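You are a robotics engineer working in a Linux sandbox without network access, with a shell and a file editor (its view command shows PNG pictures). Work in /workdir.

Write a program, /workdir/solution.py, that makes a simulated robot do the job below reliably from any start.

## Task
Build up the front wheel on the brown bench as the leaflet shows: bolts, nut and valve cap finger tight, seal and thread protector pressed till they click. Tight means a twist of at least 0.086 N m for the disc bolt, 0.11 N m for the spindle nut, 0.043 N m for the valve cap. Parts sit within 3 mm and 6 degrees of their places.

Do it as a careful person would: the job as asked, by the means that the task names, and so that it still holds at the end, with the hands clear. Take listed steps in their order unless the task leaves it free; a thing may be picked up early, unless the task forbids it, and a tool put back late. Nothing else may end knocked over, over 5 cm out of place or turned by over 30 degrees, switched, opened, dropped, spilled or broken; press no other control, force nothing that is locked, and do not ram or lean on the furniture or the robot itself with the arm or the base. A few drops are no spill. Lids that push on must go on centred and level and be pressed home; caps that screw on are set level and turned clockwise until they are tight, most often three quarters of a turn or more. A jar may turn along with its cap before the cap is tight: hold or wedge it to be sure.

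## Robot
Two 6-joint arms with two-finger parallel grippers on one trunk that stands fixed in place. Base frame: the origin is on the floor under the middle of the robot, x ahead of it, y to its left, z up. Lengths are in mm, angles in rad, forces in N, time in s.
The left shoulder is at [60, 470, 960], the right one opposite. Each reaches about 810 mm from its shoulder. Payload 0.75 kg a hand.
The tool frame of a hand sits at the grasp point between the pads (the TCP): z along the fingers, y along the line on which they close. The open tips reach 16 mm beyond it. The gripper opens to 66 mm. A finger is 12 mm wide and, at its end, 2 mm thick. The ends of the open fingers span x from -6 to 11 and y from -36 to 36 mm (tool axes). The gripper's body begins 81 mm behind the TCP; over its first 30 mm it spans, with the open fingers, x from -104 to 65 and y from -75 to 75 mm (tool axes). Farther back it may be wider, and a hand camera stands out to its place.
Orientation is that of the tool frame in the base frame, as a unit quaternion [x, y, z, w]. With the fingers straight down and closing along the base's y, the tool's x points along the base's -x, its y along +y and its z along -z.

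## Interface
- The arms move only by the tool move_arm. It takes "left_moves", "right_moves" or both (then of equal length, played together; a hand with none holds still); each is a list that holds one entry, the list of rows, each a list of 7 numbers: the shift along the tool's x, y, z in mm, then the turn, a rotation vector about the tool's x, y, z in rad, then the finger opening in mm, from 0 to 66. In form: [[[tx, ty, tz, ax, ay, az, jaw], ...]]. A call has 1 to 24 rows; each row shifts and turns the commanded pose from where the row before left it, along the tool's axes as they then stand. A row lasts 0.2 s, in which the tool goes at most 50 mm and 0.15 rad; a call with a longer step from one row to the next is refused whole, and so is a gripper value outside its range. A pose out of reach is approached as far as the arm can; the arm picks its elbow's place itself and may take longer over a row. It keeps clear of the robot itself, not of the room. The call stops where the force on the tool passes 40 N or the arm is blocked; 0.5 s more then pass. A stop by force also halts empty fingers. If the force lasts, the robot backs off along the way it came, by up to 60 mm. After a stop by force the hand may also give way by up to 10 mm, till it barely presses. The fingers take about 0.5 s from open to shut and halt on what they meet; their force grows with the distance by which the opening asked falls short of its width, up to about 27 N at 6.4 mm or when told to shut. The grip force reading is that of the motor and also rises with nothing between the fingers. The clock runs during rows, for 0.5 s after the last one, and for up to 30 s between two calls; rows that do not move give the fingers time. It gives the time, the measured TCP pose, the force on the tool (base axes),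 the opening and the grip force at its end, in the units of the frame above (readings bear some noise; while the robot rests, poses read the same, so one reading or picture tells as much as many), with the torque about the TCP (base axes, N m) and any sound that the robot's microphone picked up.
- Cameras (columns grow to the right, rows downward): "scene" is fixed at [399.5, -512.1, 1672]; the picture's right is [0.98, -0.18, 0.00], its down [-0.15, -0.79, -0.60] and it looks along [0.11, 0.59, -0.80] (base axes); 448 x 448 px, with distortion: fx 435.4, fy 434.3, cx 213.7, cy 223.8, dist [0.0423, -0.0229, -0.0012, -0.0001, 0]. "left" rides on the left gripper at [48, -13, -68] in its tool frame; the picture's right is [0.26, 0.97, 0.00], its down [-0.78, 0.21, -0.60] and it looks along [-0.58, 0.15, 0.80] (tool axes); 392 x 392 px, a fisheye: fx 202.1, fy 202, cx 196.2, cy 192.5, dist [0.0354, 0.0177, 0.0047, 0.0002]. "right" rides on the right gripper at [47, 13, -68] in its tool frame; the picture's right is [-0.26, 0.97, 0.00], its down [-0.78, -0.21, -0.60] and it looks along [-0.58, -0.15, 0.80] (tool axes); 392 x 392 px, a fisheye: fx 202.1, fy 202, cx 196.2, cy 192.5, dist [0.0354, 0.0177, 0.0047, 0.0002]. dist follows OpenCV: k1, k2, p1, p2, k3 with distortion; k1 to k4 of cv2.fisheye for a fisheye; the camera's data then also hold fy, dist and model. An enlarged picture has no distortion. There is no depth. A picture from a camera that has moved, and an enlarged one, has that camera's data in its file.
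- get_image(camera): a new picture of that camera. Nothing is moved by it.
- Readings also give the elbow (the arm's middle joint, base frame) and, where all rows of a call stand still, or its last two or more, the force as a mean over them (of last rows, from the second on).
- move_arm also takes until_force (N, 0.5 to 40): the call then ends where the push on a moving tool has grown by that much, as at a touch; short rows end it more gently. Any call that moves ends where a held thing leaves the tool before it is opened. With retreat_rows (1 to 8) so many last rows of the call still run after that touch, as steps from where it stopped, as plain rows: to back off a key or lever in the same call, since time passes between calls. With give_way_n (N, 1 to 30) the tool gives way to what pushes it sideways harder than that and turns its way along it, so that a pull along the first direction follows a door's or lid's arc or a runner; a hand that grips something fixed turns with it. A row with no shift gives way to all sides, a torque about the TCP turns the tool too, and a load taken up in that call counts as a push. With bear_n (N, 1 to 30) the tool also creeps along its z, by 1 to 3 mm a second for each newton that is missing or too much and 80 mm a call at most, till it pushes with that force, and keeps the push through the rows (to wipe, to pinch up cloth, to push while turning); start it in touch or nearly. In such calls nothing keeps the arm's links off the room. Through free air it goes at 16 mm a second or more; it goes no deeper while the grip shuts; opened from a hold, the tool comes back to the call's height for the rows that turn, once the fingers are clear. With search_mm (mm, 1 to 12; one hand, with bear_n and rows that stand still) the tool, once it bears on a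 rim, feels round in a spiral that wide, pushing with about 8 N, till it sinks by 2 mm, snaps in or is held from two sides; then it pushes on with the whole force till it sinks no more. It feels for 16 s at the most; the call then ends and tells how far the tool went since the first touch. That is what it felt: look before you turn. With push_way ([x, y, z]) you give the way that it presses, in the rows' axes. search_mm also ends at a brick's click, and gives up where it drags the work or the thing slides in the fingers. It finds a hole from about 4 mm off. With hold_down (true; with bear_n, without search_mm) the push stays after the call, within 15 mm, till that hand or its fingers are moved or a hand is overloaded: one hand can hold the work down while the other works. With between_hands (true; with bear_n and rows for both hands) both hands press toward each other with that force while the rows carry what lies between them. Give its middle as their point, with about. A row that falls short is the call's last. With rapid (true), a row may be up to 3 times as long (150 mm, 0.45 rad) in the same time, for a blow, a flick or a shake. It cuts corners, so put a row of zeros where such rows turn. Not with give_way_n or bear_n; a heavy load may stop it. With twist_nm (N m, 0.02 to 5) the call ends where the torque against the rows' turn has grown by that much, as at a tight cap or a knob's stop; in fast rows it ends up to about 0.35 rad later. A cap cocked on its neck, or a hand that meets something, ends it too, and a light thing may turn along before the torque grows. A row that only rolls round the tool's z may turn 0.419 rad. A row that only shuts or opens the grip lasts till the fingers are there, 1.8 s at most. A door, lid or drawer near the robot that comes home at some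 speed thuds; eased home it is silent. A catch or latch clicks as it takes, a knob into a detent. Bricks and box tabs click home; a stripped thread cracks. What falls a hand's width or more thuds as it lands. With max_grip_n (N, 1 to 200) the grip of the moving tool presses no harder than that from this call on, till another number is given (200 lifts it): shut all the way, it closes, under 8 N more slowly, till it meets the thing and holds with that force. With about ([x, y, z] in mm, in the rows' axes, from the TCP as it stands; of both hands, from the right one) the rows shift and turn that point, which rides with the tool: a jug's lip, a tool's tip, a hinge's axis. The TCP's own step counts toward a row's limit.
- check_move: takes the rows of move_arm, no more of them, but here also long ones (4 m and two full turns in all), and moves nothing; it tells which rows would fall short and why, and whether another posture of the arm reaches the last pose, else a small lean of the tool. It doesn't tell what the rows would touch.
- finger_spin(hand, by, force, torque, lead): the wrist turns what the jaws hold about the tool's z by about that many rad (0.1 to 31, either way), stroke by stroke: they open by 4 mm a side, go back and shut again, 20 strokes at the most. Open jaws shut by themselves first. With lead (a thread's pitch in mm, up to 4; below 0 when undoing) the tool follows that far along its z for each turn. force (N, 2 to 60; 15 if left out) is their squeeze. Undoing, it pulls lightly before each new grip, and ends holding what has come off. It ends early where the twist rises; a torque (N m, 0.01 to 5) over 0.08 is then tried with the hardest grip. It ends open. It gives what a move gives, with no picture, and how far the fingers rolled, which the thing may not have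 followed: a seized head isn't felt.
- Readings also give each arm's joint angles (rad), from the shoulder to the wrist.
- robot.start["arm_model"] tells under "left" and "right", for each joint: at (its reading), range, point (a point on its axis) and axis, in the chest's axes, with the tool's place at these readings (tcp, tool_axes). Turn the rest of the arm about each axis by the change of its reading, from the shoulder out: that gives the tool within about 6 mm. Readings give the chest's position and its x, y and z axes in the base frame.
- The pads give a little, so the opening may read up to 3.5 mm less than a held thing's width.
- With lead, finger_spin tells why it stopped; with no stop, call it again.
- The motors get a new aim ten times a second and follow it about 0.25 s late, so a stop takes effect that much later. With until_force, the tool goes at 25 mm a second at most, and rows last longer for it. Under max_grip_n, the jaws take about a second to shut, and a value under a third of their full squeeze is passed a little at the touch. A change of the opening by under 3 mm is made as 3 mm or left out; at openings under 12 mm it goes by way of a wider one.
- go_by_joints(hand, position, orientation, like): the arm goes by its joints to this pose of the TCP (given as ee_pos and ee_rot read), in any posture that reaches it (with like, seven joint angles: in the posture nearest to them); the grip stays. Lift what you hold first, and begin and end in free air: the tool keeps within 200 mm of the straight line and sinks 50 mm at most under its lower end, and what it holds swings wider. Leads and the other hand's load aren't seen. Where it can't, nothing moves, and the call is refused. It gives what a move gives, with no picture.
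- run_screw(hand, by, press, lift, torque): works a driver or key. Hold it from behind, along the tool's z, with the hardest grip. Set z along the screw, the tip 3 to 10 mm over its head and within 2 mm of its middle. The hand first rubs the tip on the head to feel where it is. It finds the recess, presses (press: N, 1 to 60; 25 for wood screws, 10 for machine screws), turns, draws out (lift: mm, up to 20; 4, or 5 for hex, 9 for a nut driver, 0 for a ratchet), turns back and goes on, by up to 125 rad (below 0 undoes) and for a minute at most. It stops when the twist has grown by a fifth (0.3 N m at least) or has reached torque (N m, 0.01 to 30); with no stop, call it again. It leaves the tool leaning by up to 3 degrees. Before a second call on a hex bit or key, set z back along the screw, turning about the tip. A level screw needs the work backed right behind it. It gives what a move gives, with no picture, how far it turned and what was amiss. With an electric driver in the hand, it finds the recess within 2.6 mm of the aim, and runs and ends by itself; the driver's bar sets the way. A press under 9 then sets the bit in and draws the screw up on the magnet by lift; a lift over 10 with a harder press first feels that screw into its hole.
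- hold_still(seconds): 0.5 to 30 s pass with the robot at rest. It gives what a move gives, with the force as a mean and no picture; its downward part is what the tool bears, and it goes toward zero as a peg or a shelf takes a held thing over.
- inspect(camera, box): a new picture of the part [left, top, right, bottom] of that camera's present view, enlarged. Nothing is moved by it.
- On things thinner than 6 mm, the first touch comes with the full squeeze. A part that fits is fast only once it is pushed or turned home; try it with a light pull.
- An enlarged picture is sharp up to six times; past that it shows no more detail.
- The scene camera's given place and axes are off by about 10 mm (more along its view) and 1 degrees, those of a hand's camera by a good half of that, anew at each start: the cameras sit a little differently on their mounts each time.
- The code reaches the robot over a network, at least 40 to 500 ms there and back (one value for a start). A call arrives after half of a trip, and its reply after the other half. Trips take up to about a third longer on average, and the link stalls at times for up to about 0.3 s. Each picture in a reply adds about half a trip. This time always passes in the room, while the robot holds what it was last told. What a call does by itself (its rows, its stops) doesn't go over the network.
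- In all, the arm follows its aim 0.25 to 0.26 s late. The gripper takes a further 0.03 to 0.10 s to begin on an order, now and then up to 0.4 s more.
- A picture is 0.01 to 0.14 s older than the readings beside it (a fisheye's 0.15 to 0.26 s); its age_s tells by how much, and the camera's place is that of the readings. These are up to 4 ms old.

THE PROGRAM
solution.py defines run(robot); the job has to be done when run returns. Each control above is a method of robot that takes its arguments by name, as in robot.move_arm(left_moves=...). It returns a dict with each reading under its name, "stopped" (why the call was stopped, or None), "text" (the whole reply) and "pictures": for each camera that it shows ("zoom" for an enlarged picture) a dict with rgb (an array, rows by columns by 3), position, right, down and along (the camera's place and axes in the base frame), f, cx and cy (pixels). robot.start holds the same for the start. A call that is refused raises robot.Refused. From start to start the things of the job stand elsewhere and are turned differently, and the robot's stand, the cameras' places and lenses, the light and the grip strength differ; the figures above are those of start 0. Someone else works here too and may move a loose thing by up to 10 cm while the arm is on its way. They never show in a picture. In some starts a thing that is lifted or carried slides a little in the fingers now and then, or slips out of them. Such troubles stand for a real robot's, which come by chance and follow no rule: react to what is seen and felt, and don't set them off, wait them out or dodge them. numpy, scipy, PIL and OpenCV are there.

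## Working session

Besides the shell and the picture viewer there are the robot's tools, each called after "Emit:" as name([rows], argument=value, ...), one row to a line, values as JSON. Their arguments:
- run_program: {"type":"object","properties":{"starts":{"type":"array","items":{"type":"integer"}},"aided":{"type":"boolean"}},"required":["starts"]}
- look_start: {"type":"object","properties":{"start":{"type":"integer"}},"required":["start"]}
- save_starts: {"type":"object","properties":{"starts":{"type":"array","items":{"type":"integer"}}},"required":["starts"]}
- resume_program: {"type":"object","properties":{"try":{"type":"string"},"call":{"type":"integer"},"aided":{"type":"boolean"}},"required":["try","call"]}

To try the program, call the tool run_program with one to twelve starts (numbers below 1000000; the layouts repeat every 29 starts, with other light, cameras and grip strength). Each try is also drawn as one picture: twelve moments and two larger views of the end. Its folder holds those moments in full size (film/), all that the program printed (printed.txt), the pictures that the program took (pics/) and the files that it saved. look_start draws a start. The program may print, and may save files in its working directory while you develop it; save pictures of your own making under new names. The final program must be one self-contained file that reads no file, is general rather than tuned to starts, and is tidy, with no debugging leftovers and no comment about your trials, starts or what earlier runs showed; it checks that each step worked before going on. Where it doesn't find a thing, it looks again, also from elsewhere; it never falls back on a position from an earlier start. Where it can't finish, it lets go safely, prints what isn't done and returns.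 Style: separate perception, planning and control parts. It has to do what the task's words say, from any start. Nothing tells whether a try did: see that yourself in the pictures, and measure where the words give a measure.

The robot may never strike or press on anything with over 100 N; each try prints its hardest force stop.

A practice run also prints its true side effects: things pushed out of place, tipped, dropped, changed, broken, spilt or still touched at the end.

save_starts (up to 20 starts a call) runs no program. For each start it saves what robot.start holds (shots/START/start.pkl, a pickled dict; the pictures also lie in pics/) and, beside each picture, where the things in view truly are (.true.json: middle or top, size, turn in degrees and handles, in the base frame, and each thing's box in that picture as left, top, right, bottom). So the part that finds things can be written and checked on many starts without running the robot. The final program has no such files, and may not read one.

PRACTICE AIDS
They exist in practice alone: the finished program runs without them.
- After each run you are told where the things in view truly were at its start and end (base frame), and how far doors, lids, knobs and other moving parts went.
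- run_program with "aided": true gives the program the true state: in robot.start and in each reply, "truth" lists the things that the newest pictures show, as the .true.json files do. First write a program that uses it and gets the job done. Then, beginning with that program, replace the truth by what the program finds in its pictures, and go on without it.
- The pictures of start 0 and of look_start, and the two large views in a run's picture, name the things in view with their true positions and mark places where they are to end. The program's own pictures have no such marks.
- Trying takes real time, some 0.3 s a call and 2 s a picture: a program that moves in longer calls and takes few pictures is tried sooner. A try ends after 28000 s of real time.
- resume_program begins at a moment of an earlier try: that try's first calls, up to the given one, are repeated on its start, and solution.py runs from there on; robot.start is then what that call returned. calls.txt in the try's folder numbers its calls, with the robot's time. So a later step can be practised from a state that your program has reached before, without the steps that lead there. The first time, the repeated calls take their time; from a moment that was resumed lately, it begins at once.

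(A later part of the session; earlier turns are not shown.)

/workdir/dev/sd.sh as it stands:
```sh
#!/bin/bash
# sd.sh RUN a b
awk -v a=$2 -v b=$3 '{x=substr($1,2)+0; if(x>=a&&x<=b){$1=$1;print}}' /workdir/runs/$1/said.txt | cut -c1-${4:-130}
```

Emit:
run_program(starts=[39,31,40,44,55,50,32,46,30,54,45,37], aided=true)

```text
start 39: the program ran to its end; ended at 8628 s after 5881 calls; force stops 4, the hardest at 40 N; side effects: none; picture: runs/062_start39/film.png
truly, at the start (base frame, mm): long distance tube middle [427.0, -271.0, 770.0], turned -150.0 degrees; ball bearing middle [528.0, -158.0, 746.0], turned -92.0 degrees; brake disc middle [630.0, 640.0, 758.0], turned -108.0 degrees; short collar middle [387.0, -192.0, 751.0], turned -40.0 degrees; spindle washer middle [409.0, -78.0, 755.0], turned -83.0 degrees; dust seal middle [438.0, -167.0, 744.0], turned -95.0 degrees; disc bolt middle [467.0, -252.0, 749.0], turned 4.0 degrees; disc bolt middle [533.0, -245.0, 758.0], turned -83.0 degrees; disc bolt middle [573.0, -240.0, 758.0], turned -83.0 degrees; disc bolt middle [613.0, -236.0, 758.0], turned -83.0 degrees; spindle nut middle [423.0, 73.0, 745.0], turned -73.0 degrees; thread protector middle [496.0, 443.0, 748.0], turned -130.0 degrees; valve cap middle [538.0, -110.0, 748.0], turned -124.0 degrees; washer peg middle [409.0, -78.0, 749.0], turned -83.0 degrees; bolt block middle [553.0, -243.0, 750.0], turned -83.0 degrees
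truly, at the end (base frame, mm): long distance tube middle [705.0, 180.0, 820.0], turned -98.0 degrees; ball bearing middle [705.0, 180.0, 856.0], turned -105.0 degrees; brake disc middle [706.0, 179.0, 867.0], turned 180.0 degrees; short collar middle [706.0, 180.0, 873.0], turned -2.0 degrees; spindle washer middle [706.0, 180.0, 885.0], turned -163.0 degrees; dust seal middle [705.0, 180.0, 866.0], turned -128.0 degrees; disc bolt middle [677.0, 208.0, 866.0], turned 91.0 degrees; disc bolt middle [677.0, 152.0, 866.0], turned -32.0 degrees; disc bolt middle [733.0, 152.0, 866.0], turned -45.0 degrees; disc bolt middle [733.0, 208.0, 866.0], turned -35.0 degrees; spindle nut middle [663.0, 183.0, 873.0], turned -57.0 degrees; thread protector middle [496.0, 443.0, 748.0], turned -130.0 degrees; valve cap middle [538.0, -110.0, 748.0], turned -124.0 degrees; bench wheel middle [705.0, 180.0, 826.0], turned -90.0 degrees; red lead middle [479.0, -450.0, 743.0]; bolt block middle [553.0, -244.0, 750.0], turned -84.0 degrees
0@83 1@262 2@348 3@440 4@542 [593 694s] TROUBLE the left arm was stopped in row 4 (left hand): the force on the tool passed its limit at 40 N (the readings are from after the stop); the commanded pose is now the measured one @bear_with<travel<set_down<bring
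5@743 [782 920s] TROUBLE no free way to the disc bolt @hover<take<fetch<fetch
6@1057 7@1629 8@1924 9@2237 10@2306 11@2367 [2593 3651s] TROUBLE the spindle nut isn't to be seen in its place @screw<fit_nut
[3140 4478s] TROUBLE the spindle nut isn't to be seen in its place @screw<fit_nut
[3697 5314s] TROUBLE the spindle nut isn't to be seen in its place @screw<fit_nut
[4243 6146s] TROUBLE the spindle nut isn't to be seen in its place @screw<fit_nut
[4796 6979s] TROUBLE the spindle nut isn't to be seen in its place @screw<fit_nut
[5338 7803s] TROUBLE the spindle nut isn't to be seen in its place @screw<fit_nut
[5881 8628s] TROUBLE the spindle nut isn't to be seen in its place @screw<fit_nut
[5881 8628s] screw:250 < fit_nut:268 < carry_out:29 < run:11 Lost("the spindle nut isn't to be seen in its place")

start 31: the program ran to its end; ended at 1276 s after 888 calls; force stops 8, the hardest at 40 N; side effects: none; picture: runs/062_start31/film.png
truly, at the start (base frame, mm): long distance tube middle [300.0, -192.0, 770.0], turned 108.0 degrees; ball bearing middle [597.0, -174.0, 746.0], turned 109.0 degrees; brake disc middle [554.0, 683.0, 758.0], turned -77.0 degrees; short collar middle [284.0, -24.0, 751.0], turned 137.0 degrees; spindle washer middle [339.0, -70.0, 755.0], turned -85.0 degrees; dust seal middle [325.0, -130.0, 744.0], turned -17.0 degrees; disc bolt middle [358.0, -195.0, 758.0], turned -105.0 degrees; disc bolt middle [396.0, -206.0, 758.0], turned -105.0 degrees; disc bolt middle [435.0, -217.0, 758.0], turned -105.0 degrees; disc bolt middle [473.0, -227.0, 758.0], turned -105.0 degrees; spindle nut middle [455.0, -94.0, 745.0], turned -76.0 degrees; valve cap middle [321.0, 26.0, 748.0], turned -86.0 degrees; washer peg middle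 [339.0, -70.0, 749.0], turned -85.0 degrees; bolt block middle [415.0, -211.0, 750.0], turned -105.0 degrees; bench wheel middle [605.0, 230.0, 826.0], turned -90.0 degrees; red lead middle [379.0, -400.0, 743.0]
truly, at the end (base frame, mm): long distance tube middle [605.0, 230.0, 820.0], turned 155.0 degrees; brake disc middle [571.0, 282.0, 861.0], turned -175.0 degrees; short collar middle [284.0, -24.0, 751.0], turned 137.0 degrees; spindle washer middle [339.0, -70.0, 755.0], turned -85.0 degrees; dust seal middle [605.0, 230.0, 866.0], turned 57.0 degrees; disc bolt middle [358.0, -195.0, 758.0], turned -105.0 degrees; disc bolt middle [396.0, -206.0, 758.0], turned -105.0 degrees; disc bolt middle [435.0, -217.0, 758.0], turned -105.0 degrees; disc bolt middle [473.0, -227.0, 758.0], turned -105.0 degrees; spindle nut middle [455.0, -94.0, 745.0], turned -76.0 degrees; valve cap middle [321.0, 26.0, 748.0], turned -86.0 degrees; bolt block middle [415.0, -211.0, 750.0], turned -105.0 degrees; washer peg middle [339.0, -70.0, 749.0], turned -85.0 degrees; red lead middle [379.0, -400.0, 743.0]; red plug middle [476.0, -378.0, 746.0], turned -90.0 degrees; red plug middle [476.0, -424.0, 746.0], turned -90.0 degrees
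0@88 1@263 2@304 3@442 4@496 [526 725s] TROUBLE the left arm was stopped in row 3 (left hand): the force on the tool passed its limit at 40 N (the readings are from after the stop); the commanded pose is now the measured one @bear_with<travel<set_down<bring
[888 1275s] TROUBLE the brake disc isn't to be seen @seek_disc<fit
[888 1275s] seek_disc:154 < fit:306 < carry_out:29 < run:11 Missing("the brake disc isn't to be seen")

start 40: the program ran to its end; ended at 3742 s after 2473 calls; force stops 1, the hardest at 40 N; side effects: none; picture: runs/062_start40/film.png
truly, at the start (base frame, mm): long distance tube middle [635.0, -215.0, 770.0], turned 125.0 degrees; ball bearing middle [292.0, -279.0, 746.0], turned 17.0 degrees; brake disc middle [521.0, 628.0, 758.0], turned -65.0 degrees; short collar middle [297.0, -214.0, 751.0], turned -90.0 degrees; spindle washer middle [411.0, -122.0, 755.0], turned -90.0 degrees; dust seal middle [353.0, -149.0, 744.0], turned -101.0 degrees; disc bolt middle [355.0, -269.0, 758.0], turned -92.0 degrees; disc bolt middle [395.0, -270.0, 758.0], turned -92.0 degrees; disc bolt middle [435.0, -272.0, 758.0], turned -92.0 degrees; disc bolt middle [475.0, -273.0, 758.0], turned -92.0 degrees; spindle nut middle [328.0, -27.0, 745.0], turned -109.0 degrees; thread protector middle [335.0, 341.0, 748.0], turned -82.0 degrees; valve cap middle [309.0, 24.0, 748.0], turned -85.0 degrees; washer peg middle [411.0, -122.0, 749.0], turned -90.0 degrees; bolt block middle [415.0, -271.0, 750.0], turned -92.0 degrees; bench wheel middle [605.0, 180.0, 826.0], turned -90.0 degrees
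truly, at the end (base frame, mm): ball bearing middle [616.0, 196.0, 856.0], turned 101.0 degrees; brake disc middle [615.0, 196.0, 867.0], turned -96.0 degrees; short collar middle [616.0, 196.0, 873.0], turned -41.0 degrees; spindle washer middle [616.0, 197.0, 885.0], turned -80.0 degrees; dust seal middle [616.0, 196.0, 866.0], turned -69.0 degrees; disc bolt middle [641.0, 166.0, 866.0], turned -54.0 degrees; disc bolt middle [647.0, 221.0, 866.0], turned -64.0 degrees; disc bolt middle [591.0, 227.0, 866.0], turned -33.0 degrees; disc bolt middle [585.0, 171.0, 866.0], turned -30.0 degrees; spindle nut middle [616.0, 196.0, 892.0], turned -116.0 degrees; thread protector middle [616.0, 196.0, 908.0], turned -50.0 degrees; valve cap middle [444.0, 199.0, 876.0], turned -110.0 degrees; red lead middle [379.0, -450.0, 743.0]; green lead middle [379.0, -549.0, 743.0]; red plug middle [476.0, -474.0, 746.0], turned -90.0 degrees; green plug middle [476.0, -526.0, 746.0], turned -90.0 degrees
0@94 1@282 2@357 [486 564s] TROUBLE the ball bearing stands proud of its seat @check_seat<fit_bearing
[516 596s] TROUBLE the ball bearing stands proud of its seat @check_seat<fit_bearing
3@549 4@610 [630 733s] TROUBLE the brake disc isn't in the fingers @check_grip<bring<fit
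5@785 [1140 1531s] TROUBLE the disc bolt doesn't come tight @screw<fit_bolt
6@1271 7@1588 8@1815 9@2054 10@2096 11@2146 12@2290 13@2424 14@2465 ALL DONE

start 44: the program ran to its end; ended at 3598 s after 2186 calls; force stops 0; side effects: none; picture: runs/062_start44/film.png
truly, at the start (base frame, mm): long distance tube middle [386.0, -248.0, 770.0], turned 176.0 degrees; ball bearing middle [677.0, -89.0, 746.0], turned -81.0 degrees; brake disc middle [555.0, 645.0, 758.0], turned -93.0 degrees; short collar middle [647.0, -213.0, 751.0], turned -44.0 degrees; spindle washer middle [359.0, -21.0, 755.0], turned -105.0 degrees; dust seal middle [387.0, -166.0, 744.0], turned -64.0 degrees; disc bolt middle [462.0, -173.0, 758.0], turned -88.0 degrees; disc bolt middle [502.0, -171.0, 758.0], turned -88.0 degrees; disc bolt middle [542.0, -169.0, 758.0], turned -88.0 degrees; disc bolt middle [582.0, -168.0, 758.0], turned -88.0 degrees; spindle nut middle [491.0, -65.0, 745.0], turned -98.0 degrees; thread protector middle [369.0, 528.0, 748.0], turned -84.0 degrees; valve cap middle [352.0, 125.0, 748.0], turned -54.0 degrees; washer peg middle [359.0, -21.0, 749.0], turned -105.0 degrees; bolt block middle [522.0, -170.0, 750.0], turned -88.0 degrees; red lead middle [429.0, -400.0, 743.0]
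truly, at the end (base frame, mm): long distance tube middle [655.0, 230.0, 820.0], turned -130.0 degrees; ball bearing middle [656.0, 230.0, 856.0], turned -146.0 degrees; brake disc middle [655.0, 230.0, 867.0], turned -180.0 degrees; short collar middle [656.0, 230.0, 873.0], turned 21.0 degrees; spindle washer middle [655.0, 230.0, 885.0], turned -59.0 degrees; dust seal middle [655.0, 230.0, 866.0], turned -10.0 degrees; disc bolt middle [683.0, 258.0, 866.0], turned -129.0 degrees; disc bolt middle [683.0, 202.0, 866.0], turned -119.0 degrees; spindle nut middle [655.0, 230.0, 892.0], turned -51.0 degrees; thread protector middle [655.0, 230.0, 908.0], turned -22.0 degrees; valve cap middle [484.0, 215.0, 877.0], turned 76.0 degrees; green lead middle [429.0, -499.0, 743.0]; red lead middle [429.0, -400.0, 743.0]; green plug middle [526.0, -476.0, 746.0], turned -90.0 degrees; red plug middle [526.0, -424.0, 746.0], turned -90.0 degrees; green plug middle [526.0, -522.0, 746.0], turned -90.0 degrees
0@87 1@262 2@363 3@500 4@600 5@685 6@1045 7@1354 8@1544 9@1738 10@1790 11@1850 12@2055 13@2134 14@2178 ALL DONE

start 55: the program ran to its end; ended at 4138 s after 2219 calls; force stops 32, the hardest at 40 N; side effects: none; picture: runs/062_start55/film.png
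truly, at the start (base frame, mm): long distance tube middle [417.0, -129.0, 770.0], turned 144.0 degrees; ball bearing middle [264.0, -201.0, 746.0], turned 9.0 degrees; brake disc middle [372.0, 677.0, 758.0], turned -76.0 degrees; short collar middle [381.0, -84.0, 751.0], turned -117.0 degrees; spindle washer middle [280.0, -60.0, 755.0], turned -90.0 degrees; dust seal middle [342.0, -148.0, 744.0], turned 177.0 degrees; disc bolt middle [344.0, -222.0, 758.0], turned -94.0 degrees; disc bolt middle [384.0, -225.0, 758.0], turned -94.0 degrees; disc bolt middle [424.0, -227.0, 758.0], turned -94.0 degrees; disc bolt middle [464.0, -230.0, 758.0], turned -94.0 degrees; spindle nut middle [286.0, 2.0, 745.0], turned -92.0 degrees; thread protector middle [283.0, 369.0, 748.0], turned -92.0 degrees; valve cap middle [260.0, 196.0, 748.0], turned -66.0 degrees; bolt block middle [404.0, -226.0, 750.0], turned -94.0 degrees; washer peg middle [280.0, -60.0, 749.0], turned -90.0 degrees; red plug middle [426.0, -378.0, 746.0], turned -90.0 degrees
truly, at the end (base frame, mm): long distance tube middle [555.0, 230.0, 820.0], turned -144.0 degrees; ball bearing middle [555.0, 230.0, 856.0], turned 138.0 degrees; brake disc middle [555.0, 230.0, 867.0], turned 0.0 degrees; short collar middle [555.0, 230.0, 873.0], turned -58.0 degrees; spindle washer middle [555.0, 230.0, 885.0], turned -49.0 degrees; dust seal middle [555.0, 230.0, 866.0], turned -99.0 degrees; disc bolt middle [583.0, 258.0, 866.0], turned -20.0 degrees; disc bolt middle [527.0, 202.0, 866.0], turned -17.0 degrees; disc bolt middle [583.0, 202.0, 866.0], turned -112.0 degrees; disc bolt middle [527.0, 258.0, 866.0], turned 31.0 degrees; spindle nut middle [555.0, 230.0, 892.0], turned -116.0 degrees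; thread protector middle [283.0, 369.0, 748.0], turned -92.0 degrees; valve cap middle [260.0, 196.0, 748.0], turned -66.0 degrees; bench wheel middle [555.0, 230.0, 826.0], turned -90.0 degrees; leaflet middle [793.0, 224.0, 1033.0], turned -90.0 degrees; green lead middle [329.0, -499.0, 743.0]
0@86 1@270 2@336 3@460 4@554 [567 900s] TROUBLE the brake disc isn't in the fingers @check_grip<bring<fit
5@724 [731 1155s] TROUBLE the short collar isn't where it was @see<take<ferry<ferry_to_stand
6@1128 7@1362 8@1582 9@1775 10@1813 11@1847 [1999 3720s] TROUBLE the spindle nut doesn't come tight @screw<fit_nut
[2038 3797s] TROUBLE the spindle nut doesn't come tight @screw<fit_nut
[2073 3865s] TROUBLE the spindle nut doesn't come tight @screw<fit_nut
[2108 3933s] TROUBLE the spindle nut doesn't come tight @screw<fit_nut
[2147 4009s] TROUBLE the spindle nut doesn't come tight @screw<fit_nut
[2179 4064s] TROUBLE the spindle nut doesn't come tight @screw<fit_nut
[2219 4138s] TROUBLE the spindle nut doesn't come tight @screw<fit_nut
[2219 4138s] screw:251 < fit_nut:268 < carry_out:29 < run:11 Trouble("the spindle nut doesn't come tight")

start 50: the program ran to its end; ended at 3558 s after 1945 calls; force stops 1, the hardest at 40 N; side effects: none; picture: runs/062_start50/film.png
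truly, at the start (base frame, mm): long distance tube middle [636.0, -79.0, 770.0], turned 55.0 degrees; ball bearing middle [484.0, -66.0, 746.0], turned -126.0 degrees; brake disc middle [479.0, 718.0, 758.0], turned -71.0 degrees; short collar middle [311.0, -153.0, 751.0], turned -22.0 degrees; spindle washer middle [362.0, -11.0, 755.0], turned -92.0 degrees; dust seal middle [277.0, -44.0, 744.0], turned -57.0 degrees; disc bolt middle [370.0, -164.0, 758.0], turned -77.0 degrees; disc bolt middle [409.0, -155.0, 758.0], turned -77.0 degrees; disc bolt middle [448.0, -146.0, 758.0], turned -77.0 degrees; disc bolt middle [487.0, -137.0, 758.0], turned -77.0 degrees; spindle nut middle [323.0, 162.0, 745.0], turned -109.0 degrees; thread protector middle [255.0, 531.0, 748.0], turned -92.0 degrees; valve cap middle [262.0, 108.0, 748.0], turned -102.0 degrees; washer peg middle [362.0, -11.0, 749.0], turned -92.0 degrees; bolt block middle [429.0, -151.0, 750.0], turned -77.0 degrees; red lead middle [329.0, -350.0, 743.0]
truly, at the end (base frame, mm): brake disc middle [556.0, 280.0, 867.0], turned -180.0 degrees; short collar middle [555.0, 280.0, 873.0], turned 53.0 degrees; spindle washer middle [555.0, 280.0, 885.0], turned -24.0 degrees; dust seal middle [555.0, 280.0, 866.0], turned -19.0 degrees; disc bolt middle [527.0, 308.0, 866.0], turned -83.0 degrees; disc bolt middle [583.0, 252.0, 866.0], turned 9.0 degrees; disc bolt middle [527.0, 252.0, 866.0], turned -20.0 degrees; disc bolt middle [583.0, 308.0, 866.0], turned -79.0 degrees; spindle nut middle [555.0, 280.0, 892.0], turned -111.0 degrees; thread protector middle [555.0, 280.0, 908.0], turned -145.0 degrees; valve cap middle [384.0, 265.0, 876.0], turned -164.0 degrees; green lead middle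 [329.0, -449.0, 743.0]; green plug middle [426.0, -472.0, 746.0], turned -90.0 degrees; green plug middle [426.0, -426.0, 746.0], turned -90.0 degrees; white plug middle [426.0, -524.0, 746.0], turned -90.0 degrees; red plug middle [426.0, -374.0, 746.0], turned -90.0 degrees
0@85 1@269 2@335 3@477 4@535 5@615 6@932 7@1121 8@1329 9@1510 10@1550 11@1594 12@1794 13@1896 14@1937 ALL DONE

start 32: the program ran to its end; ended at 4183 s after 2697 calls; force stops 0; side effects: none; picture: runs/062_start32/film.png
truly, at the start (base frame, mm): long distance tube middle [343.0, -255.0, 770.0], turned 37.0 degrees; ball bearing middle [487.0, -191.0, 746.0], turned 165.0 degrees; brake disc middle [475.0, 580.0, 758.0], turned -66.0 degrees; short collar middle [386.0, -321.0, 751.0], turned -171.0 degrees; spindle washer middle [364.0, -169.0, 755.0], turned -88.0 degrees; dust seal middle [412.0, -244.0, 744.0], turned -97.0 degrees; disc bolt middle [478.0, -266.0, 758.0], turned -104.0 degrees; disc bolt middle [517.0, -276.0, 758.0], turned -104.0 degrees; disc bolt middle [555.0, -285.0, 758.0], turned -104.0 degrees; disc bolt middle [594.0, -295.0, 758.0], turned -104.0 degrees; spindle nut middle [425.0, -161.0, 745.0], turned -76.0 degrees; thread protector middle [423.0, 396.0, 748.0], turned -90.0 degrees; valve cap middle [354.0, 13.0, 748.0], turned -96.0 degrees; washer peg middle [364.0, -169.0, 749.0], turned -88.0 degrees; bolt block middle [536.0, -280.0, 750.0], turned -104.0 degrees
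truly, at the end (base frame, mm): long distance tube middle [655.0, 130.0, 820.0], turned 53.0 degrees; brake disc middle [656.0, 129.0, 867.0], turned 180.0 degrees; short collar middle [655.0, 130.0, 873.0], turned -103.0 degrees; spindle washer middle [656.0, 130.0, 885.0], turned -52.0 degrees; dust seal middle [655.0, 130.0, 866.0], turned -39.0 degrees; disc bolt middle [627.0, 102.0, 866.0], turned -96.0 degrees; disc bolt middle [683.0, 102.0, 866.0], turned -60.0 degrees; disc bolt middle [627.0, 158.0, 866.0], turned -93.0 degrees; spindle nut middle [655.0, 130.0, 892.0], turned -60.0 degrees; thread protector middle [655.0, 130.0, 908.0], turned -8.0 degrees; valve cap middle [484.0, 115.0, 877.0], turned 36.0 degrees; red lead middle [429.0, -500.0, 743.0]; green lead middle [429.0, -599.0, 743.0]; disc rest middle [476.0, 579.0, 748.0], turned 24.0 degrees; red plug middle [526.0, -478.0, 746.0], turned -90.0 degrees; red plug middle [526.0, -524.0, 746.0], turned -90.0 degrees
0@87 1@267 2@335 3@447 [467 588s] TROUBLE the dust seal isn't in the fingers @check_grip<take<ferry<fetch
4@608 5@733 6@1029 7@1610 8@1918 9@2143 [2183 3319s] TROUBLE the left arm can't take a pose that the step needs @follow<move<lower<slip_on
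10@2210 11@2250 12@2568 13@2639 14@2689 ALL DONE

start 46: the program ran to its end; ended at 1522 s after 1029 calls; force stops 0; side effects: none; picture: runs/062_start46/film.png
truly, at the start (base frame, mm): long distance tube middle [694.0, -184.0, 770.0], turned -13.0 degrees; ball bearing middle [390.0, -155.0, 746.0], turned -80.0 degrees; brake disc middle [521.0, 679.0, 758.0], turned -94.0 degrees; short collar middle [385.0, 64.0, 751.0], turned -88.0 degrees; spindle washer middle [504.0, -131.0, 755.0], turned -83.0 degrees; dust seal middle [449.0, -144.0, 744.0], turned -89.0 degrees; disc bolt middle [416.0, -213.0, 749.0], turned -142.0 degrees; disc bolt middle [513.0, -211.0, 758.0], turned -84.0 degrees; disc bolt middle [553.0, -207.0, 758.0], turned -84.0 degrees; disc bolt middle [593.0, -203.0, 758.0], turned -84.0 degrees; spindle nut middle [537.0, -73.0, 745.0], turned -60.0 degrees; thread protector middle [478.0, 493.0, 748.0], turned -92.0 degrees; valve cap middle [412.0, 138.0, 748.0], turned -83.0 degrees; washer peg middle [504.0, -131.0, 749.0], turned -83.0 degrees
truly, at the end (base frame, mm): ball bearing middle [705.0, 230.0, 856.0], turned -43.0 degrees; brake disc middle [715.0, 310.0, 874.0], turned -175.0 degrees; short collar middle [385.0, 64.0, 751.0], turned -88.0 degrees; spindle washer middle [504.0, -131.0, 755.0], turned -83.0 degrees; dust seal middle [705.0, 230.0, 866.0], turned -24.0 degrees; disc bolt middle [416.0, -213.0, 749.0], turned -142.0 degrees; disc bolt middle [513.0, -211.0, 758.0], turned -84.0 degrees; disc bolt middle [553.0, -207.0, 758.0], turned -84.0 degrees; disc bolt middle [593.0, -203.0, 758.0], turned -84.0 degrees; spindle nut middle [537.0, -73.0, 745.0], turned -60.0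 degrees; thread protector middle [478.0, 493.0, 748.0], turned -92.0 degrees; valve cap middle [412.0, 138.0, 748.0], turned -83.0 degrees; red plug middle [576.0, -378.0, 746.0], turned -90.0 degrees; bolt block middle [533.0, -209.0, 750.0], turned -84.0 degrees; red plug middle [576.0, -424.0, 746.0], turned -90.0 degrees; washer peg middle [504.0, -131.0, 749.0], turned -83.0 degrees
0@87 1@265 2@367 3@512 4@644 [677 962s] TROUBLE the brake disc isn't in the fingers @check_grip<bring<fit
[1029 1521s] TROUBLE the brake disc isn't to be seen @seek_disc<fit
[1029 1521s] seek_disc:154 < fit:306 < carry_out:29 < run:11 Missing("the brake disc isn't to be seen")

start 30: the program ran to its end; ended at 3445 s after 2431 calls; force stops 26, the hardest at 40 N; side effects: none; picture: runs/062_start30/film.png
truly, at the start (base frame, mm): long distance tube middle [582.0, -201.0, 770.0], turned 144.0 degrees; ball bearing middle [393.0, -163.0, 746.0], turned 161.0 degrees; brake disc middle [430.0, 626.0, 758.0], turned -67.0 degrees; short collar middle [232.0, -97.0, 751.0], turned 157.0 degrees; spindle washer middle [280.0, -110.0, 755.0], turned -90.0 degrees; dust seal middle [318.0, -162.0, 744.0], turned -88.0 degrees; disc bolt middle [296.0, -239.0, 758.0], turned -111.0 degrees; disc bolt middle [333.0, -253.0, 758.0], turned -111.0 degrees; disc bolt middle [370.0, -268.0, 758.0], turned -111.0 degrees; disc bolt middle [408.0, -282.0, 758.0], turned -111.0 degrees; spindle nut middle [300.0, 87.0, 745.0], turned -90.0 degrees; thread protector middle [270.0, 391.0, 748.0], turned -120.0 degrees; valve cap middle [260.0, 23.0, 748.0], turned -65.0 degrees; bolt block middle [352.0, -261.0, 750.0], turned -111.0 degrees; washer peg middle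 [280.0, -110.0, 749.0], turned -90.0 degrees; red plug middle [426.0, -428.0, 746.0], turned -90.0 degrees
truly, at the end (base frame, mm): ball bearing middle [555.0, 180.0, 856.0], turned 71.0 degrees; brake disc middle [556.0, 179.0, 867.0], turned 180.0 degrees; short collar middle [554.0, 180.0, 873.0], turned -72.0 degrees; spindle washer middle [555.0, 181.0, 885.0], turned -32.0 degrees; dust seal middle [555.0, 180.0, 866.0], turned 168.0 degrees; disc bolt middle [527.0, 152.0, 866.0], turned -140.0 degrees; disc bolt middle [583.0, 152.0, 866.0], turned -111.0 degrees; disc bolt middle [583.0, 208.0, 866.0], turned 176.0 degrees; disc bolt middle [527.0, 208.0, 866.0], turned -171.0 degrees; spindle nut middle [555.0, 180.0, 892.0], turned 119.0 degrees; thread protector middle [270.0, 391.0, 748.0], turned -120.0 degrees; valve cap middle [260.0, 23.0, 748.0], turned -65.0 degrees; bench wheel middle [555.0, 180.0, 826.0], turned -90.0 degrees; leaflet middle [797.0, 179.0, 1033.0], turned -90.0 degrees; red lead middle [329.0, -450.0, 743.0]; red plug middle [426.0, -474.0, 746.0], turned -90.0 degrees
0@87 1@269 2@337 3@490 4@570 5@704 6@1164 7@1459 8@1660 9@1855 10@1893 11@1939 [1981 2793s] TROUBLE no free way to the spindle nut @hover<take<fetch<fetch
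[2196 3132s] TROUBLE the spindle nut doesn't come tight @screw<fit_nut
[2230 3176s] TROUBLE the spindle nut doesn't come tight @screw<fit_nut
[2306 3281s] TROUBLE the spindle nut doesn't come tight @screw<fit_nut
[2359 3353s] TROUBLE the spindle nut doesn't come tight @screw<fit_nut
[2395 3400s] TROUBLE the spindle nut doesn't come tight @screw<fit_nut
[2431 3445s] TROUBLE the spindle nut doesn't come tight @screw<fit_nut
[2431 3445s] screw:251 < fit_nut:268 < carry_out:29 < run:11 Trouble("the spindle nut doesn't come tight")

start 54: the program ran to its end; ended at 4000 s after 2334 calls; force stops 26, the hardest at 40 N; side effects: none; picture: runs/062_start54/film.png
truly, at the start (base frame, mm): long distance tube middle [487.0, -151.0, 770.0], turned -42.0 degrees; ball bearing middle [404.0, -135.0, 746.0], turned -88.0 degrees; brake disc middle [393.0, 670.0, 758.0], turned -81.0 degrees; short collar middle [584.0, -117.0, 751.0], turned 43.0 degrees; spindle washer middle [262.0, 4.0, 755.0], turned -96.0 degrees; dust seal middle [274.0, -103.0, 744.0], turned -53.0 degrees; disc bolt middle [351.0, -120.0, 749.0], turned 27.0 degrees; disc bolt middle [356.0, -193.0, 758.0], turned -87.0 degrees; disc bolt middle [396.0, -191.0, 758.0], turned -87.0 degrees; disc bolt middle [436.0, -189.0, 758.0], turned -87.0 degrees; spindle nut middle [267.0, 134.0, 745.0], turned -128.0 degrees; thread protector middle [324.0, 507.0, 748.0], turned -100.0 degrees; valve cap middle [249.0, 71.0, 748.0], turned -95.0 degrees; washer peg middle [262.0, 4.0, 749.0], turned -96.0 degrees; bolt block middle [376.0, -192.0, 750.0], turned -87.0 degrees; bench wheel middle [555.0, 230.0, 826.0], turned -90.0 degrees
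truly, at the end (base frame, mm): long distance tube middle [555.0, 230.0, 820.0], turned 22.0 degrees; ball bearing middle [555.0, 230.0, 856.0], turned -43.0 degrees; brake disc middle [555.0, 231.0, 867.0], turned -180.0 degrees; short collar middle [554.0, 230.0, 873.0], turned 94.0 degrees; spindle washer middle [555.0, 231.0, 885.0], turned 7.0 degrees; dust seal middle [555.0, 230.0, 866.0], turned 15.0 degrees; disc bolt middle [527.0, 258.0, 866.0], turned -89.0 degrees; disc bolt middle [583.0, 258.0, 866.0], turned -18.0 degrees; disc bolt middle [527.0, 202.0, 866.0], turned -33.0 degrees; disc bolt middle [583.0, 202.0, 866.0], turned 7.0 degrees; spindle nut middle [555.0, 230.0, 892.0], turned -176.0 degrees; thread protector middle [555.0, 230.0, 908.0], turned -29.0 degrees; valve cap middle [383.0, 215.0, 876.0], turned -159.0 degrees; green lead middle [329.0, -499.0, 743.0]; green plug middle [426.0, -476.0, 746.0], turned -90.0 degrees; green plug middle [426.0, -522.0, 746.0], turned -90.0 degrees
0@87 1@265 2@334 3@459 4@515 5@620 6@974 7@1177 8@1394 9@1631 10@1667 11@1706 [1904 3261s] TROUBLE the spindle nut doesn't come tight @screw<fit_nut
[1940 3316s] TROUBLE the spindle nut doesn't come tight @screw<fit_nut
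[1974 3367s] TROUBLE the spindle nut doesn't come tight @screw<fit_nut
[2012 3420s] TROUBLE the spindle nut doesn't come tight @screw<fit_nut
[2074 3516s] TROUBLE the spindle nut doesn't come tight @screw<fit_nut
12@2161 13@2274 14@2326 ALL DONE

start 45: the program ran to its end; ended at 4624 s after 2774 calls; force stops 0; side effects: none; picture: runs/062_start45/film.png
truly, at the start (base frame, mm): long distance tube middle [357.0, -305.0, 770.0], turned -42.0 degrees; ball bearing middle [636.0, -236.0, 746.0], turned -22.0 degrees; brake disc middle [529.0, 618.0, 758.0], turned -87.0 degrees; short collar middle [519.0, -193.0, 751.0], turned 180.0 degrees; spindle washer middle [356.0, -64.0, 755.0], turned -99.0 degrees; dust seal middle [365.0, -162.0, 744.0], turned 140.0 degrees; disc bolt middle [461.0, -211.0, 749.0], turned -44.0 degrees; disc bolt middle [448.0, -252.0, 758.0], turned -90.0 degrees; disc bolt middle [488.0, -252.0, 758.0], turned -90.0 degrees; disc bolt middle [528.0, -252.0, 758.0], turned -90.0 degrees; spindle nut middle [512.0, -101.0, 745.0], turned -72.0 degrees; thread protector middle [370.0, 378.0, 748.0], turned -102.0 degrees; valve cap middle [434.0, -105.0, 748.0], turned -120.0 degrees; washer peg middle [356.0, -64.0, 749.0], turned -99.0 degrees; bolt block middle [468.0, -252.0, 750.0], turned -90.0 degrees; red lead middle [429.0, -450.0, 743.0]
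truly, at the end (base frame, mm): long distance tube middle [656.0, 180.0, 820.0], turned 26.0 degrees; brake disc middle [655.0, 180.0, 867.0], turned 180.0 degrees; short collar middle [655.0, 180.0, 873.0], turned -157.0 degrees; spindle washer middle [655.0, 180.0, 885.0], turned -63.0 degrees; dust seal middle [655.0, 180.0, 866.0], turned 176.0 degrees; disc bolt middle [627.0, 208.0, 866.0], turned -86.0 degrees; disc bolt middle [683.0, 152.0, 866.0], turned -45.0 degrees; disc bolt middle [683.0, 208.0, 866.0], turned -42.0 degrees; disc bolt middle [627.0, 152.0, 866.0], turned -32.0 degrees; spindle nut middle [655.0, 180.0, 892.0], turned 3.0 degrees; thread protector middle [655.0, 180.0, 908.0], turned -36.0 degrees; valve cap middle [484.0, 165.0, 876.0], turned -120.0 degrees; red lead middle [429.0, -450.0, 743.0]; green lead middle [429.0, -549.0, 743.0]; red plug middle [526.0, -474.0, 746.0], turned -90.0 degrees; red plug middle [526.0, -428.0, 746.0], turned -90.0 degrees
0@86 1@445 2@545 [589 745s] TROUBLE the ball bearing isn't where it was @see<take<fetch<fetch
3@707 4@759 5@899 6@1190 7@1720 8@1978 9@2231 10@2273 11@2313 12@2553 13@2720 14@2766 ALL DONE

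start 37: the program ran to its end; ended at 3865 s after 2429 calls; force stops 34, the hardest at 40 N; side effects: none; picture: runs/062_start37/film.png
truly, at the start (base frame, mm): long distance tube middle [300.0, -269.0, 770.0], turned 74.0 degrees; ball bearing middle [439.0, -153.0, 746.0], turned 160.0 degrees; brake disc middle [373.0, 676.0, 758.0], turned -84.0 degrees; short collar middle [355.0, -80.0, 751.0], turned 10.0 degrees; spindle washer middle [302.0, -63.0, 755.0], turned -100.0 degrees; dust seal middle [308.0, -161.0, 744.0], turned -71.0 degrees; disc bolt middle [287.0, -224.0, 758.0], turned -89.0 degrees; disc bolt middle [327.0, -224.0, 758.0], turned -89.0 degrees; disc bolt middle [367.0, -223.0, 758.0], turned -89.0 degrees; disc bolt middle [407.0, -223.0, 758.0], turned -89.0 degrees; spindle nut middle [360.0, -39.0, 745.0], turned -104.0 degrees; thread protector middle [256.0, 509.0, 748.0], turned -107.0 degrees; valve cap middle [245.0, 95.0, 748.0], turned -94.0 degrees; bolt block middle [347.0, -223.0, 750.0], turned -89.0 degrees; washer peg middle [302.0, -63.0, 749.0], turned -100.0 degrees; red lead middle [329.0, -400.0, 743.0]
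truly, at the end (base frame, mm): long distance tube middle [555.0, 230.0, 820.0], turned 147.0 degrees; ball bearing middle [555.0, 230.0, 856.0], turned 101.0 degrees; brake disc middle [555.0, 230.0, 867.0], turned 179.0 degrees; short collar middle [555.0, 230.0, 873.0], turned 0.0 degrees; spindle washer middle [555.0, 231.0, 885.0], turned -62.0 degrees; dust seal middle [555.0, 230.0, 866.0], turned 109.0 degrees; disc bolt middle [583.0, 258.0, 866.0], turned -93.0 degrees; disc bolt middle [527.0, 202.0, 866.0], turned -20.0 degrees; disc bolt middle [527.0, 258.0, 866.0], turned -29.0 degrees; disc bolt middle [583.0, 202.0, 866.0], turned -52.0 degrees; spindle nut middle [555.0, 230.0, 892.0], turned -176.0 degrees; thread protector middle [256.0, 509.0, 748.0], turned -107.0 degrees; valve cap middle [245.0, 95.0, 748.0], turned -94.0 degrees; bench wheel middle [555.0, 230.0, 826.0], turned -90.0 degrees; leaflet middle [794.0, 230.0, 1033.0], turned -90.0 degrees; green lead middle [329.0, -499.0, 743.0]
0@89 1@446 2@515 3@641 4@729 5@839 6@1191 7@1432 8@1632 9@1821 10@1873 11@1934 [2113 3330s] TROUBLE the spindle nut doesn't come tight @screw<fit_nut
[2147 3381s] TROUBLE the spindle nut doesn't come tight @screw<fit_nut
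[2201 3468s] TROUBLE the spindle nut doesn't come tight @screw<fit_nut
[2257 3580s] TROUBLE the spindle nut doesn't come tight @screw<fit_nut
[2302 3659s] TROUBLE the spindle nut doesn't come tight @screw<fit_nut
[2371 3776s] TROUBLE the spindle nut doesn't come tight @screw<fit_nut
[2429 3865s] TROUBLE the spindle nut doesn't come tight @screw<fit_nut
[2429 3865s] screw:251 < fit_nut:268 < carry_out:29 < run:11 Trouble("the spindle nut doesn't come tight")
```

```bash
cd /workdir/dev; cp -r ../src ../src_062; ./sd.sh 062_start37 1950 2150 150 | cut -c1-150 | head -90
```

```text
[1959 3015s] took spindle nut 18.10
[1960 3018s] fetched spindle nut 4.86
[1963 3024s] hold spindle nut 18.10 [ 0.28 -0.19 0.28 -0.01 0.1 0.17]
[1968 3029s] try [ 0. 0. -0.] [-0.68 0.71 -0.15] 0.15
[1971 3032s] try [-0.68 0.32 -0. ] [-0.46 1.74 0.2 ] -0.20
[1974 3035s] try [ 0.4 -0.98 -0. ] [ 0.02 -0.58 -2.64] 2.64
[1977 3038s] hold spindle nut 18.10 [-0.13 -0.2 0.05 -0.02 -0.18 -0.02]
[1977 3038s] in [-0.35 -0.31 -7.87] 7.87
[1980 3042s] stroke 5.00 34.47 -85.53 None
[1984 3049s] height spindle nut 893.96 [ 0.3 -0.62 894.28] -25.66 0.92 1.00 [(894.0, -176.0)]
[1987 3052s] grip 18.40 [-0.23 -0.61 -0.19]
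[1988 3056s] end 18.40 [ 0.46 0.99 -0.35] -85.49 [-18.8 8.4 -0.2]
[1990 3061s] grip 18.40 [0.44 0.04 0.14]
[1991 3065s] end 18.40 [ 0.71 0.01 -0.1 ] -85.49 [-1.5 0. -0.1]
[1993 3071s] grip 18.40 [ 0.61 -0.11 0.07]
[1994 3075s] end 18.30 [ 0.62 0.05 -0.25] -85.49 [-17.5 7.2 -0.4]
[1998 3081s] height spindle nut 892.84 [ 0.19 -0.24 892.79] -25.36 0.87 1.00 [(893.0, -176.0)]
[1999 3083s] grip 18.30 [1.03 0.15 1.35]
[2000 3087s] end 18.30 [ 0.63 -0.78 0.72] -85.48 [-18. 7.3 -0.8]
[2002 3092s] grip 18.40 [ 0.57 0.33 -0.73]
[2003 3096s] end 18.40 [ 0.61 -0.49 -1.16] -85.18 [-10.1 4.6 1. ]
[2005 3101s] grip 18.40 [ 0.4 -0.13 0.1 ]
[2006 3105s] end 18.40 [ 0.72 -0.05 -0.42] -85.17 [-10.2 5.3 0.4]
[2010 3112s] height spindle nut 891.65 [ 0.28 -0.52 891.88] -25.07 0.87 1.00 [(892.0, -175.0)]
[2014 3116s] grip 18.30 [ 0.25 -0.27 0.33]
[2015 3120s] end 18.30 [0.64 0.11 0.17] -85.33 [-17.3 8.3 -0.5]
[2017 3125s] grip 18.40 [-0.16 -0.36 0.05]
[2018 3129s] end 18.40 [ 0.56 0.29 -0.21] -85.18 [-18.1 7.2 1. ]
[2020 3134s] grip 18.40 [-0.12 -0.35 0.48]
[2021 3138s] end 18.40 [ 0.68 0.53 -0.17] -85.34 [-13.3 5.3 0. ]
[2025 3145s] height spindle nut 890.32 [ 0.31 -0.42 890.37] -24.90 0.86 1.00 [(890.0, -175.0)]
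[2029 3149s] grip 18.40 [ 0.14 -0.48 0.05]
[2030 3153s] end 18.40 [ 0.56 0.41 -0.09] -85.35 [-13.6 6.7 0.2]
[2032 3158s] grip 18.30 [ 0.43 -0.33 0.39]
[2033 3162s] end 18.30 [0.58 0.53 0.25] -85.35 [-17.2 7.5 -0.2]
[2035 3168s] grip 18.40 [ 0.65 -0.1 0.02]
[2036 3171s] end 18.40 [ 0.67 -0.09 -0.15] -85.19 [-13.7 4.9 -0.2]
[2040 3178s] height spindle nut 888.84 [ 0.18 -0.32 888.98] -25.16 0.87 1.00 [(889.0, -176.0)]
[2044 3182s] grip 18.30 [ 0.51 -0.4 0.13]
[2045 3186s] end 18.40 [ 0.67 0.3 -0.12] -85.52 [-18.7 7.9 0.2]
[2047 3192s] grip 18.30 [ 0.67 -0.08 0.57]
[2048 3196s] end 18.30 [ 0.26 -0.4 0.1 ] -85.36 [-15. 6.2 -0.1]
[2050 3201s] grip 18.40 [ 0.78 0.06 -0.2 ]
[2051 3205s] end 18.40 [ 0.75 0.02 -0.57] -85.36 [-16.2 5.3 0. ]
[2055 3211s] height spindle nut 887.93 [ 0.1 -0.37 888.1 ] -24.83 0.89 1.00 [(888.0, -175.0)]
[2059 3216s] grip 18.40 [-0.28 -0.76 0.35]
[2060 3220s] end 18.40 [ 0.55 1.26 -0.16] -85.36 [-18.4 7.8 -2.1]
[2062 3226s] grip 18.30 [0.53 0.12 0.77]
[2063 3230s] end 18.30 [ 0.66 -0.48 0.32] -85.52 [-16.6 6.9 0. ]
[2065 3235s] grip 18.30 [ 1.05 -0.04 0.71]
[2066 3239s] end 18.40 [ 0.76 -0.14 0.2 ] -84.15 [-17.2 7.1 0.7]
[2070 3245s] height spindle nut 886.92 [ 0.21 -0.57 887.29] -22.34 0.84 1.00 [(887.0, -173.0)]
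[2074 3250s] grip 18.70 [ 0.03 -0.31 -0.05]
[2075 3254s] end 18.30 [ 0.81 -0.92 0.48] -84.88 [-16.9 6.5 -1.6]
[2077 3259s] grip 18.30 [ 0.25 -0.15 0.91]
[2078 3262s] >> carry_out/fit_nut/screw/turn stopped in row 8 (left hand): the force on the tool passed its limit at 40 N (th
[2079 3262s] end 17.00 [ 8.86 -1.4 1.91] -8.36 [-2.4 1.2 -4. ]
[2081 3266s] grip 18.40 [ 0.25 -0.05 -0.29]
[2082 3268s] >> carry_out/fit_nut/screw/turn stopped in row 7 (left hand): the force on the tool passed its limit at 40 N (th
[2083 3269s] end 16.70 [ 9.1 -0.9 0.49] -4.80 [ 7.3 -2.6 -0.7]
[2085 3272s] grip 18.50 [-0.24 -0.41 -0.08]
[2086 3276s] end 16.50 [ 0.06 -10.71 1.53] -86.80 [-9.5 2.8 -4.4]
[2088 3282s] grip 18.30 [ 0.15 -0.07 0. ]
[2089 3285s] >> carry_out/fit_nut/screw/turn stopped in row 8 (left hand): the force on the tool passed its limit at 40 N (th
[2090 3286s] >> carry_out/fit_nut/screw/turn/rest stopped (left hand): the held thing left the tool; the commanded pose is now the
[2090 3286s] end 14.90 [12.7 -1.51 2.19] -7.38 [-11.6 5.5 -2.8]
[2094 3292s] grip 18.40 [ 0.15 -0.48 0.3 ]
[2095 3294s] >> carry_out/fit_nut/screw/turn stopped in row 8 (left hand): the force on the tool passed its limit at 40 N (th
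[2096 3295s] end 18.90 [ 7.13 -1.86 0.61] -9.73 [-2.5 2.1 -2.6]
[2098 3298s] grip 18.40 [-0.23 -0.67 -0.29]
[2099 3303s] end 18.30 [0.5 0.01 0.33] -85.04 [-17.8 7. -0.9]
[2103 3309s] height spindle nut 886.79 [ 0.33 -0.46 886.9 ] -25.67 0.84 1.00 [(887.0, -176.0)]
[2107 3314s] grip 18.40 [-0.08 -0.57 0.19]
[2108 3318s] end 18.30 [0.48 0.19 0.61] -85.04 [-18.2 7.9 -0.9]
[2110 3324s] grip 18.30 [1.36 0.44 0.51]
[2111 3326s] >> carry_out/fit_nut/screw/turn stopped in row 7 (left hand): the force on the tool passed its limit at 40 N (th
[2112 3327s] >> carry_out/fit_nut/screw/turn/rest stopped (left hand): the held thing left the tool; the commanded pose is now the
[2112 3327s] end 14.50 [13.78 -1.44 2.17] -3.48 [ 4. -3.6 0.5]
[2113 3330s] TROUBLE the spindle nut doesn't come tight @screw<fit_nut
[2124 3344s] wheel [-0.08 0.15 0. ] -0.00 0.82
[2124 3344s] stroke 5.00 34.47 -85.53 None
[2128 3350s] height spindle nut 886.45 [ 0.28 -0.58 886.8 ] -24.86 0.88 1.00 [(887.0, -175.0)]
[2132 3355s] grip 18.30 [ 0.75 -0.12 0.49]
[2133 3357s] >> carry_out/fit_nut/screw/turn stopped in row 7 (left hand): the force on the tool passed its limit at 40 N (th
[2134 3358s] end 16.70 [ 8.91 -0.8 1.37] -5.16 [-4.2 1.8 -5. ]
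[2136 3361s] grip 18.40 [-0.12 -0.43 -0.08]
[2137 3363s] >> carry_out/fit_nut/screw/turn stopped in row 8 (left hand): the force on the tool passed its limit at 40 N (th
[2138 3365s] end 16.10 [ 9.75 -1.07 0.97] -6.87 [14.2 -6.5 1.1]
[2140 3369s] grip 18.30 [0.87 0.17 0.62]
[2141 3371s] >> carry_out/fit_nut/screw/turn stopped in row 7 (left hand): the force on the tool passed its limit at 40 N (th
```

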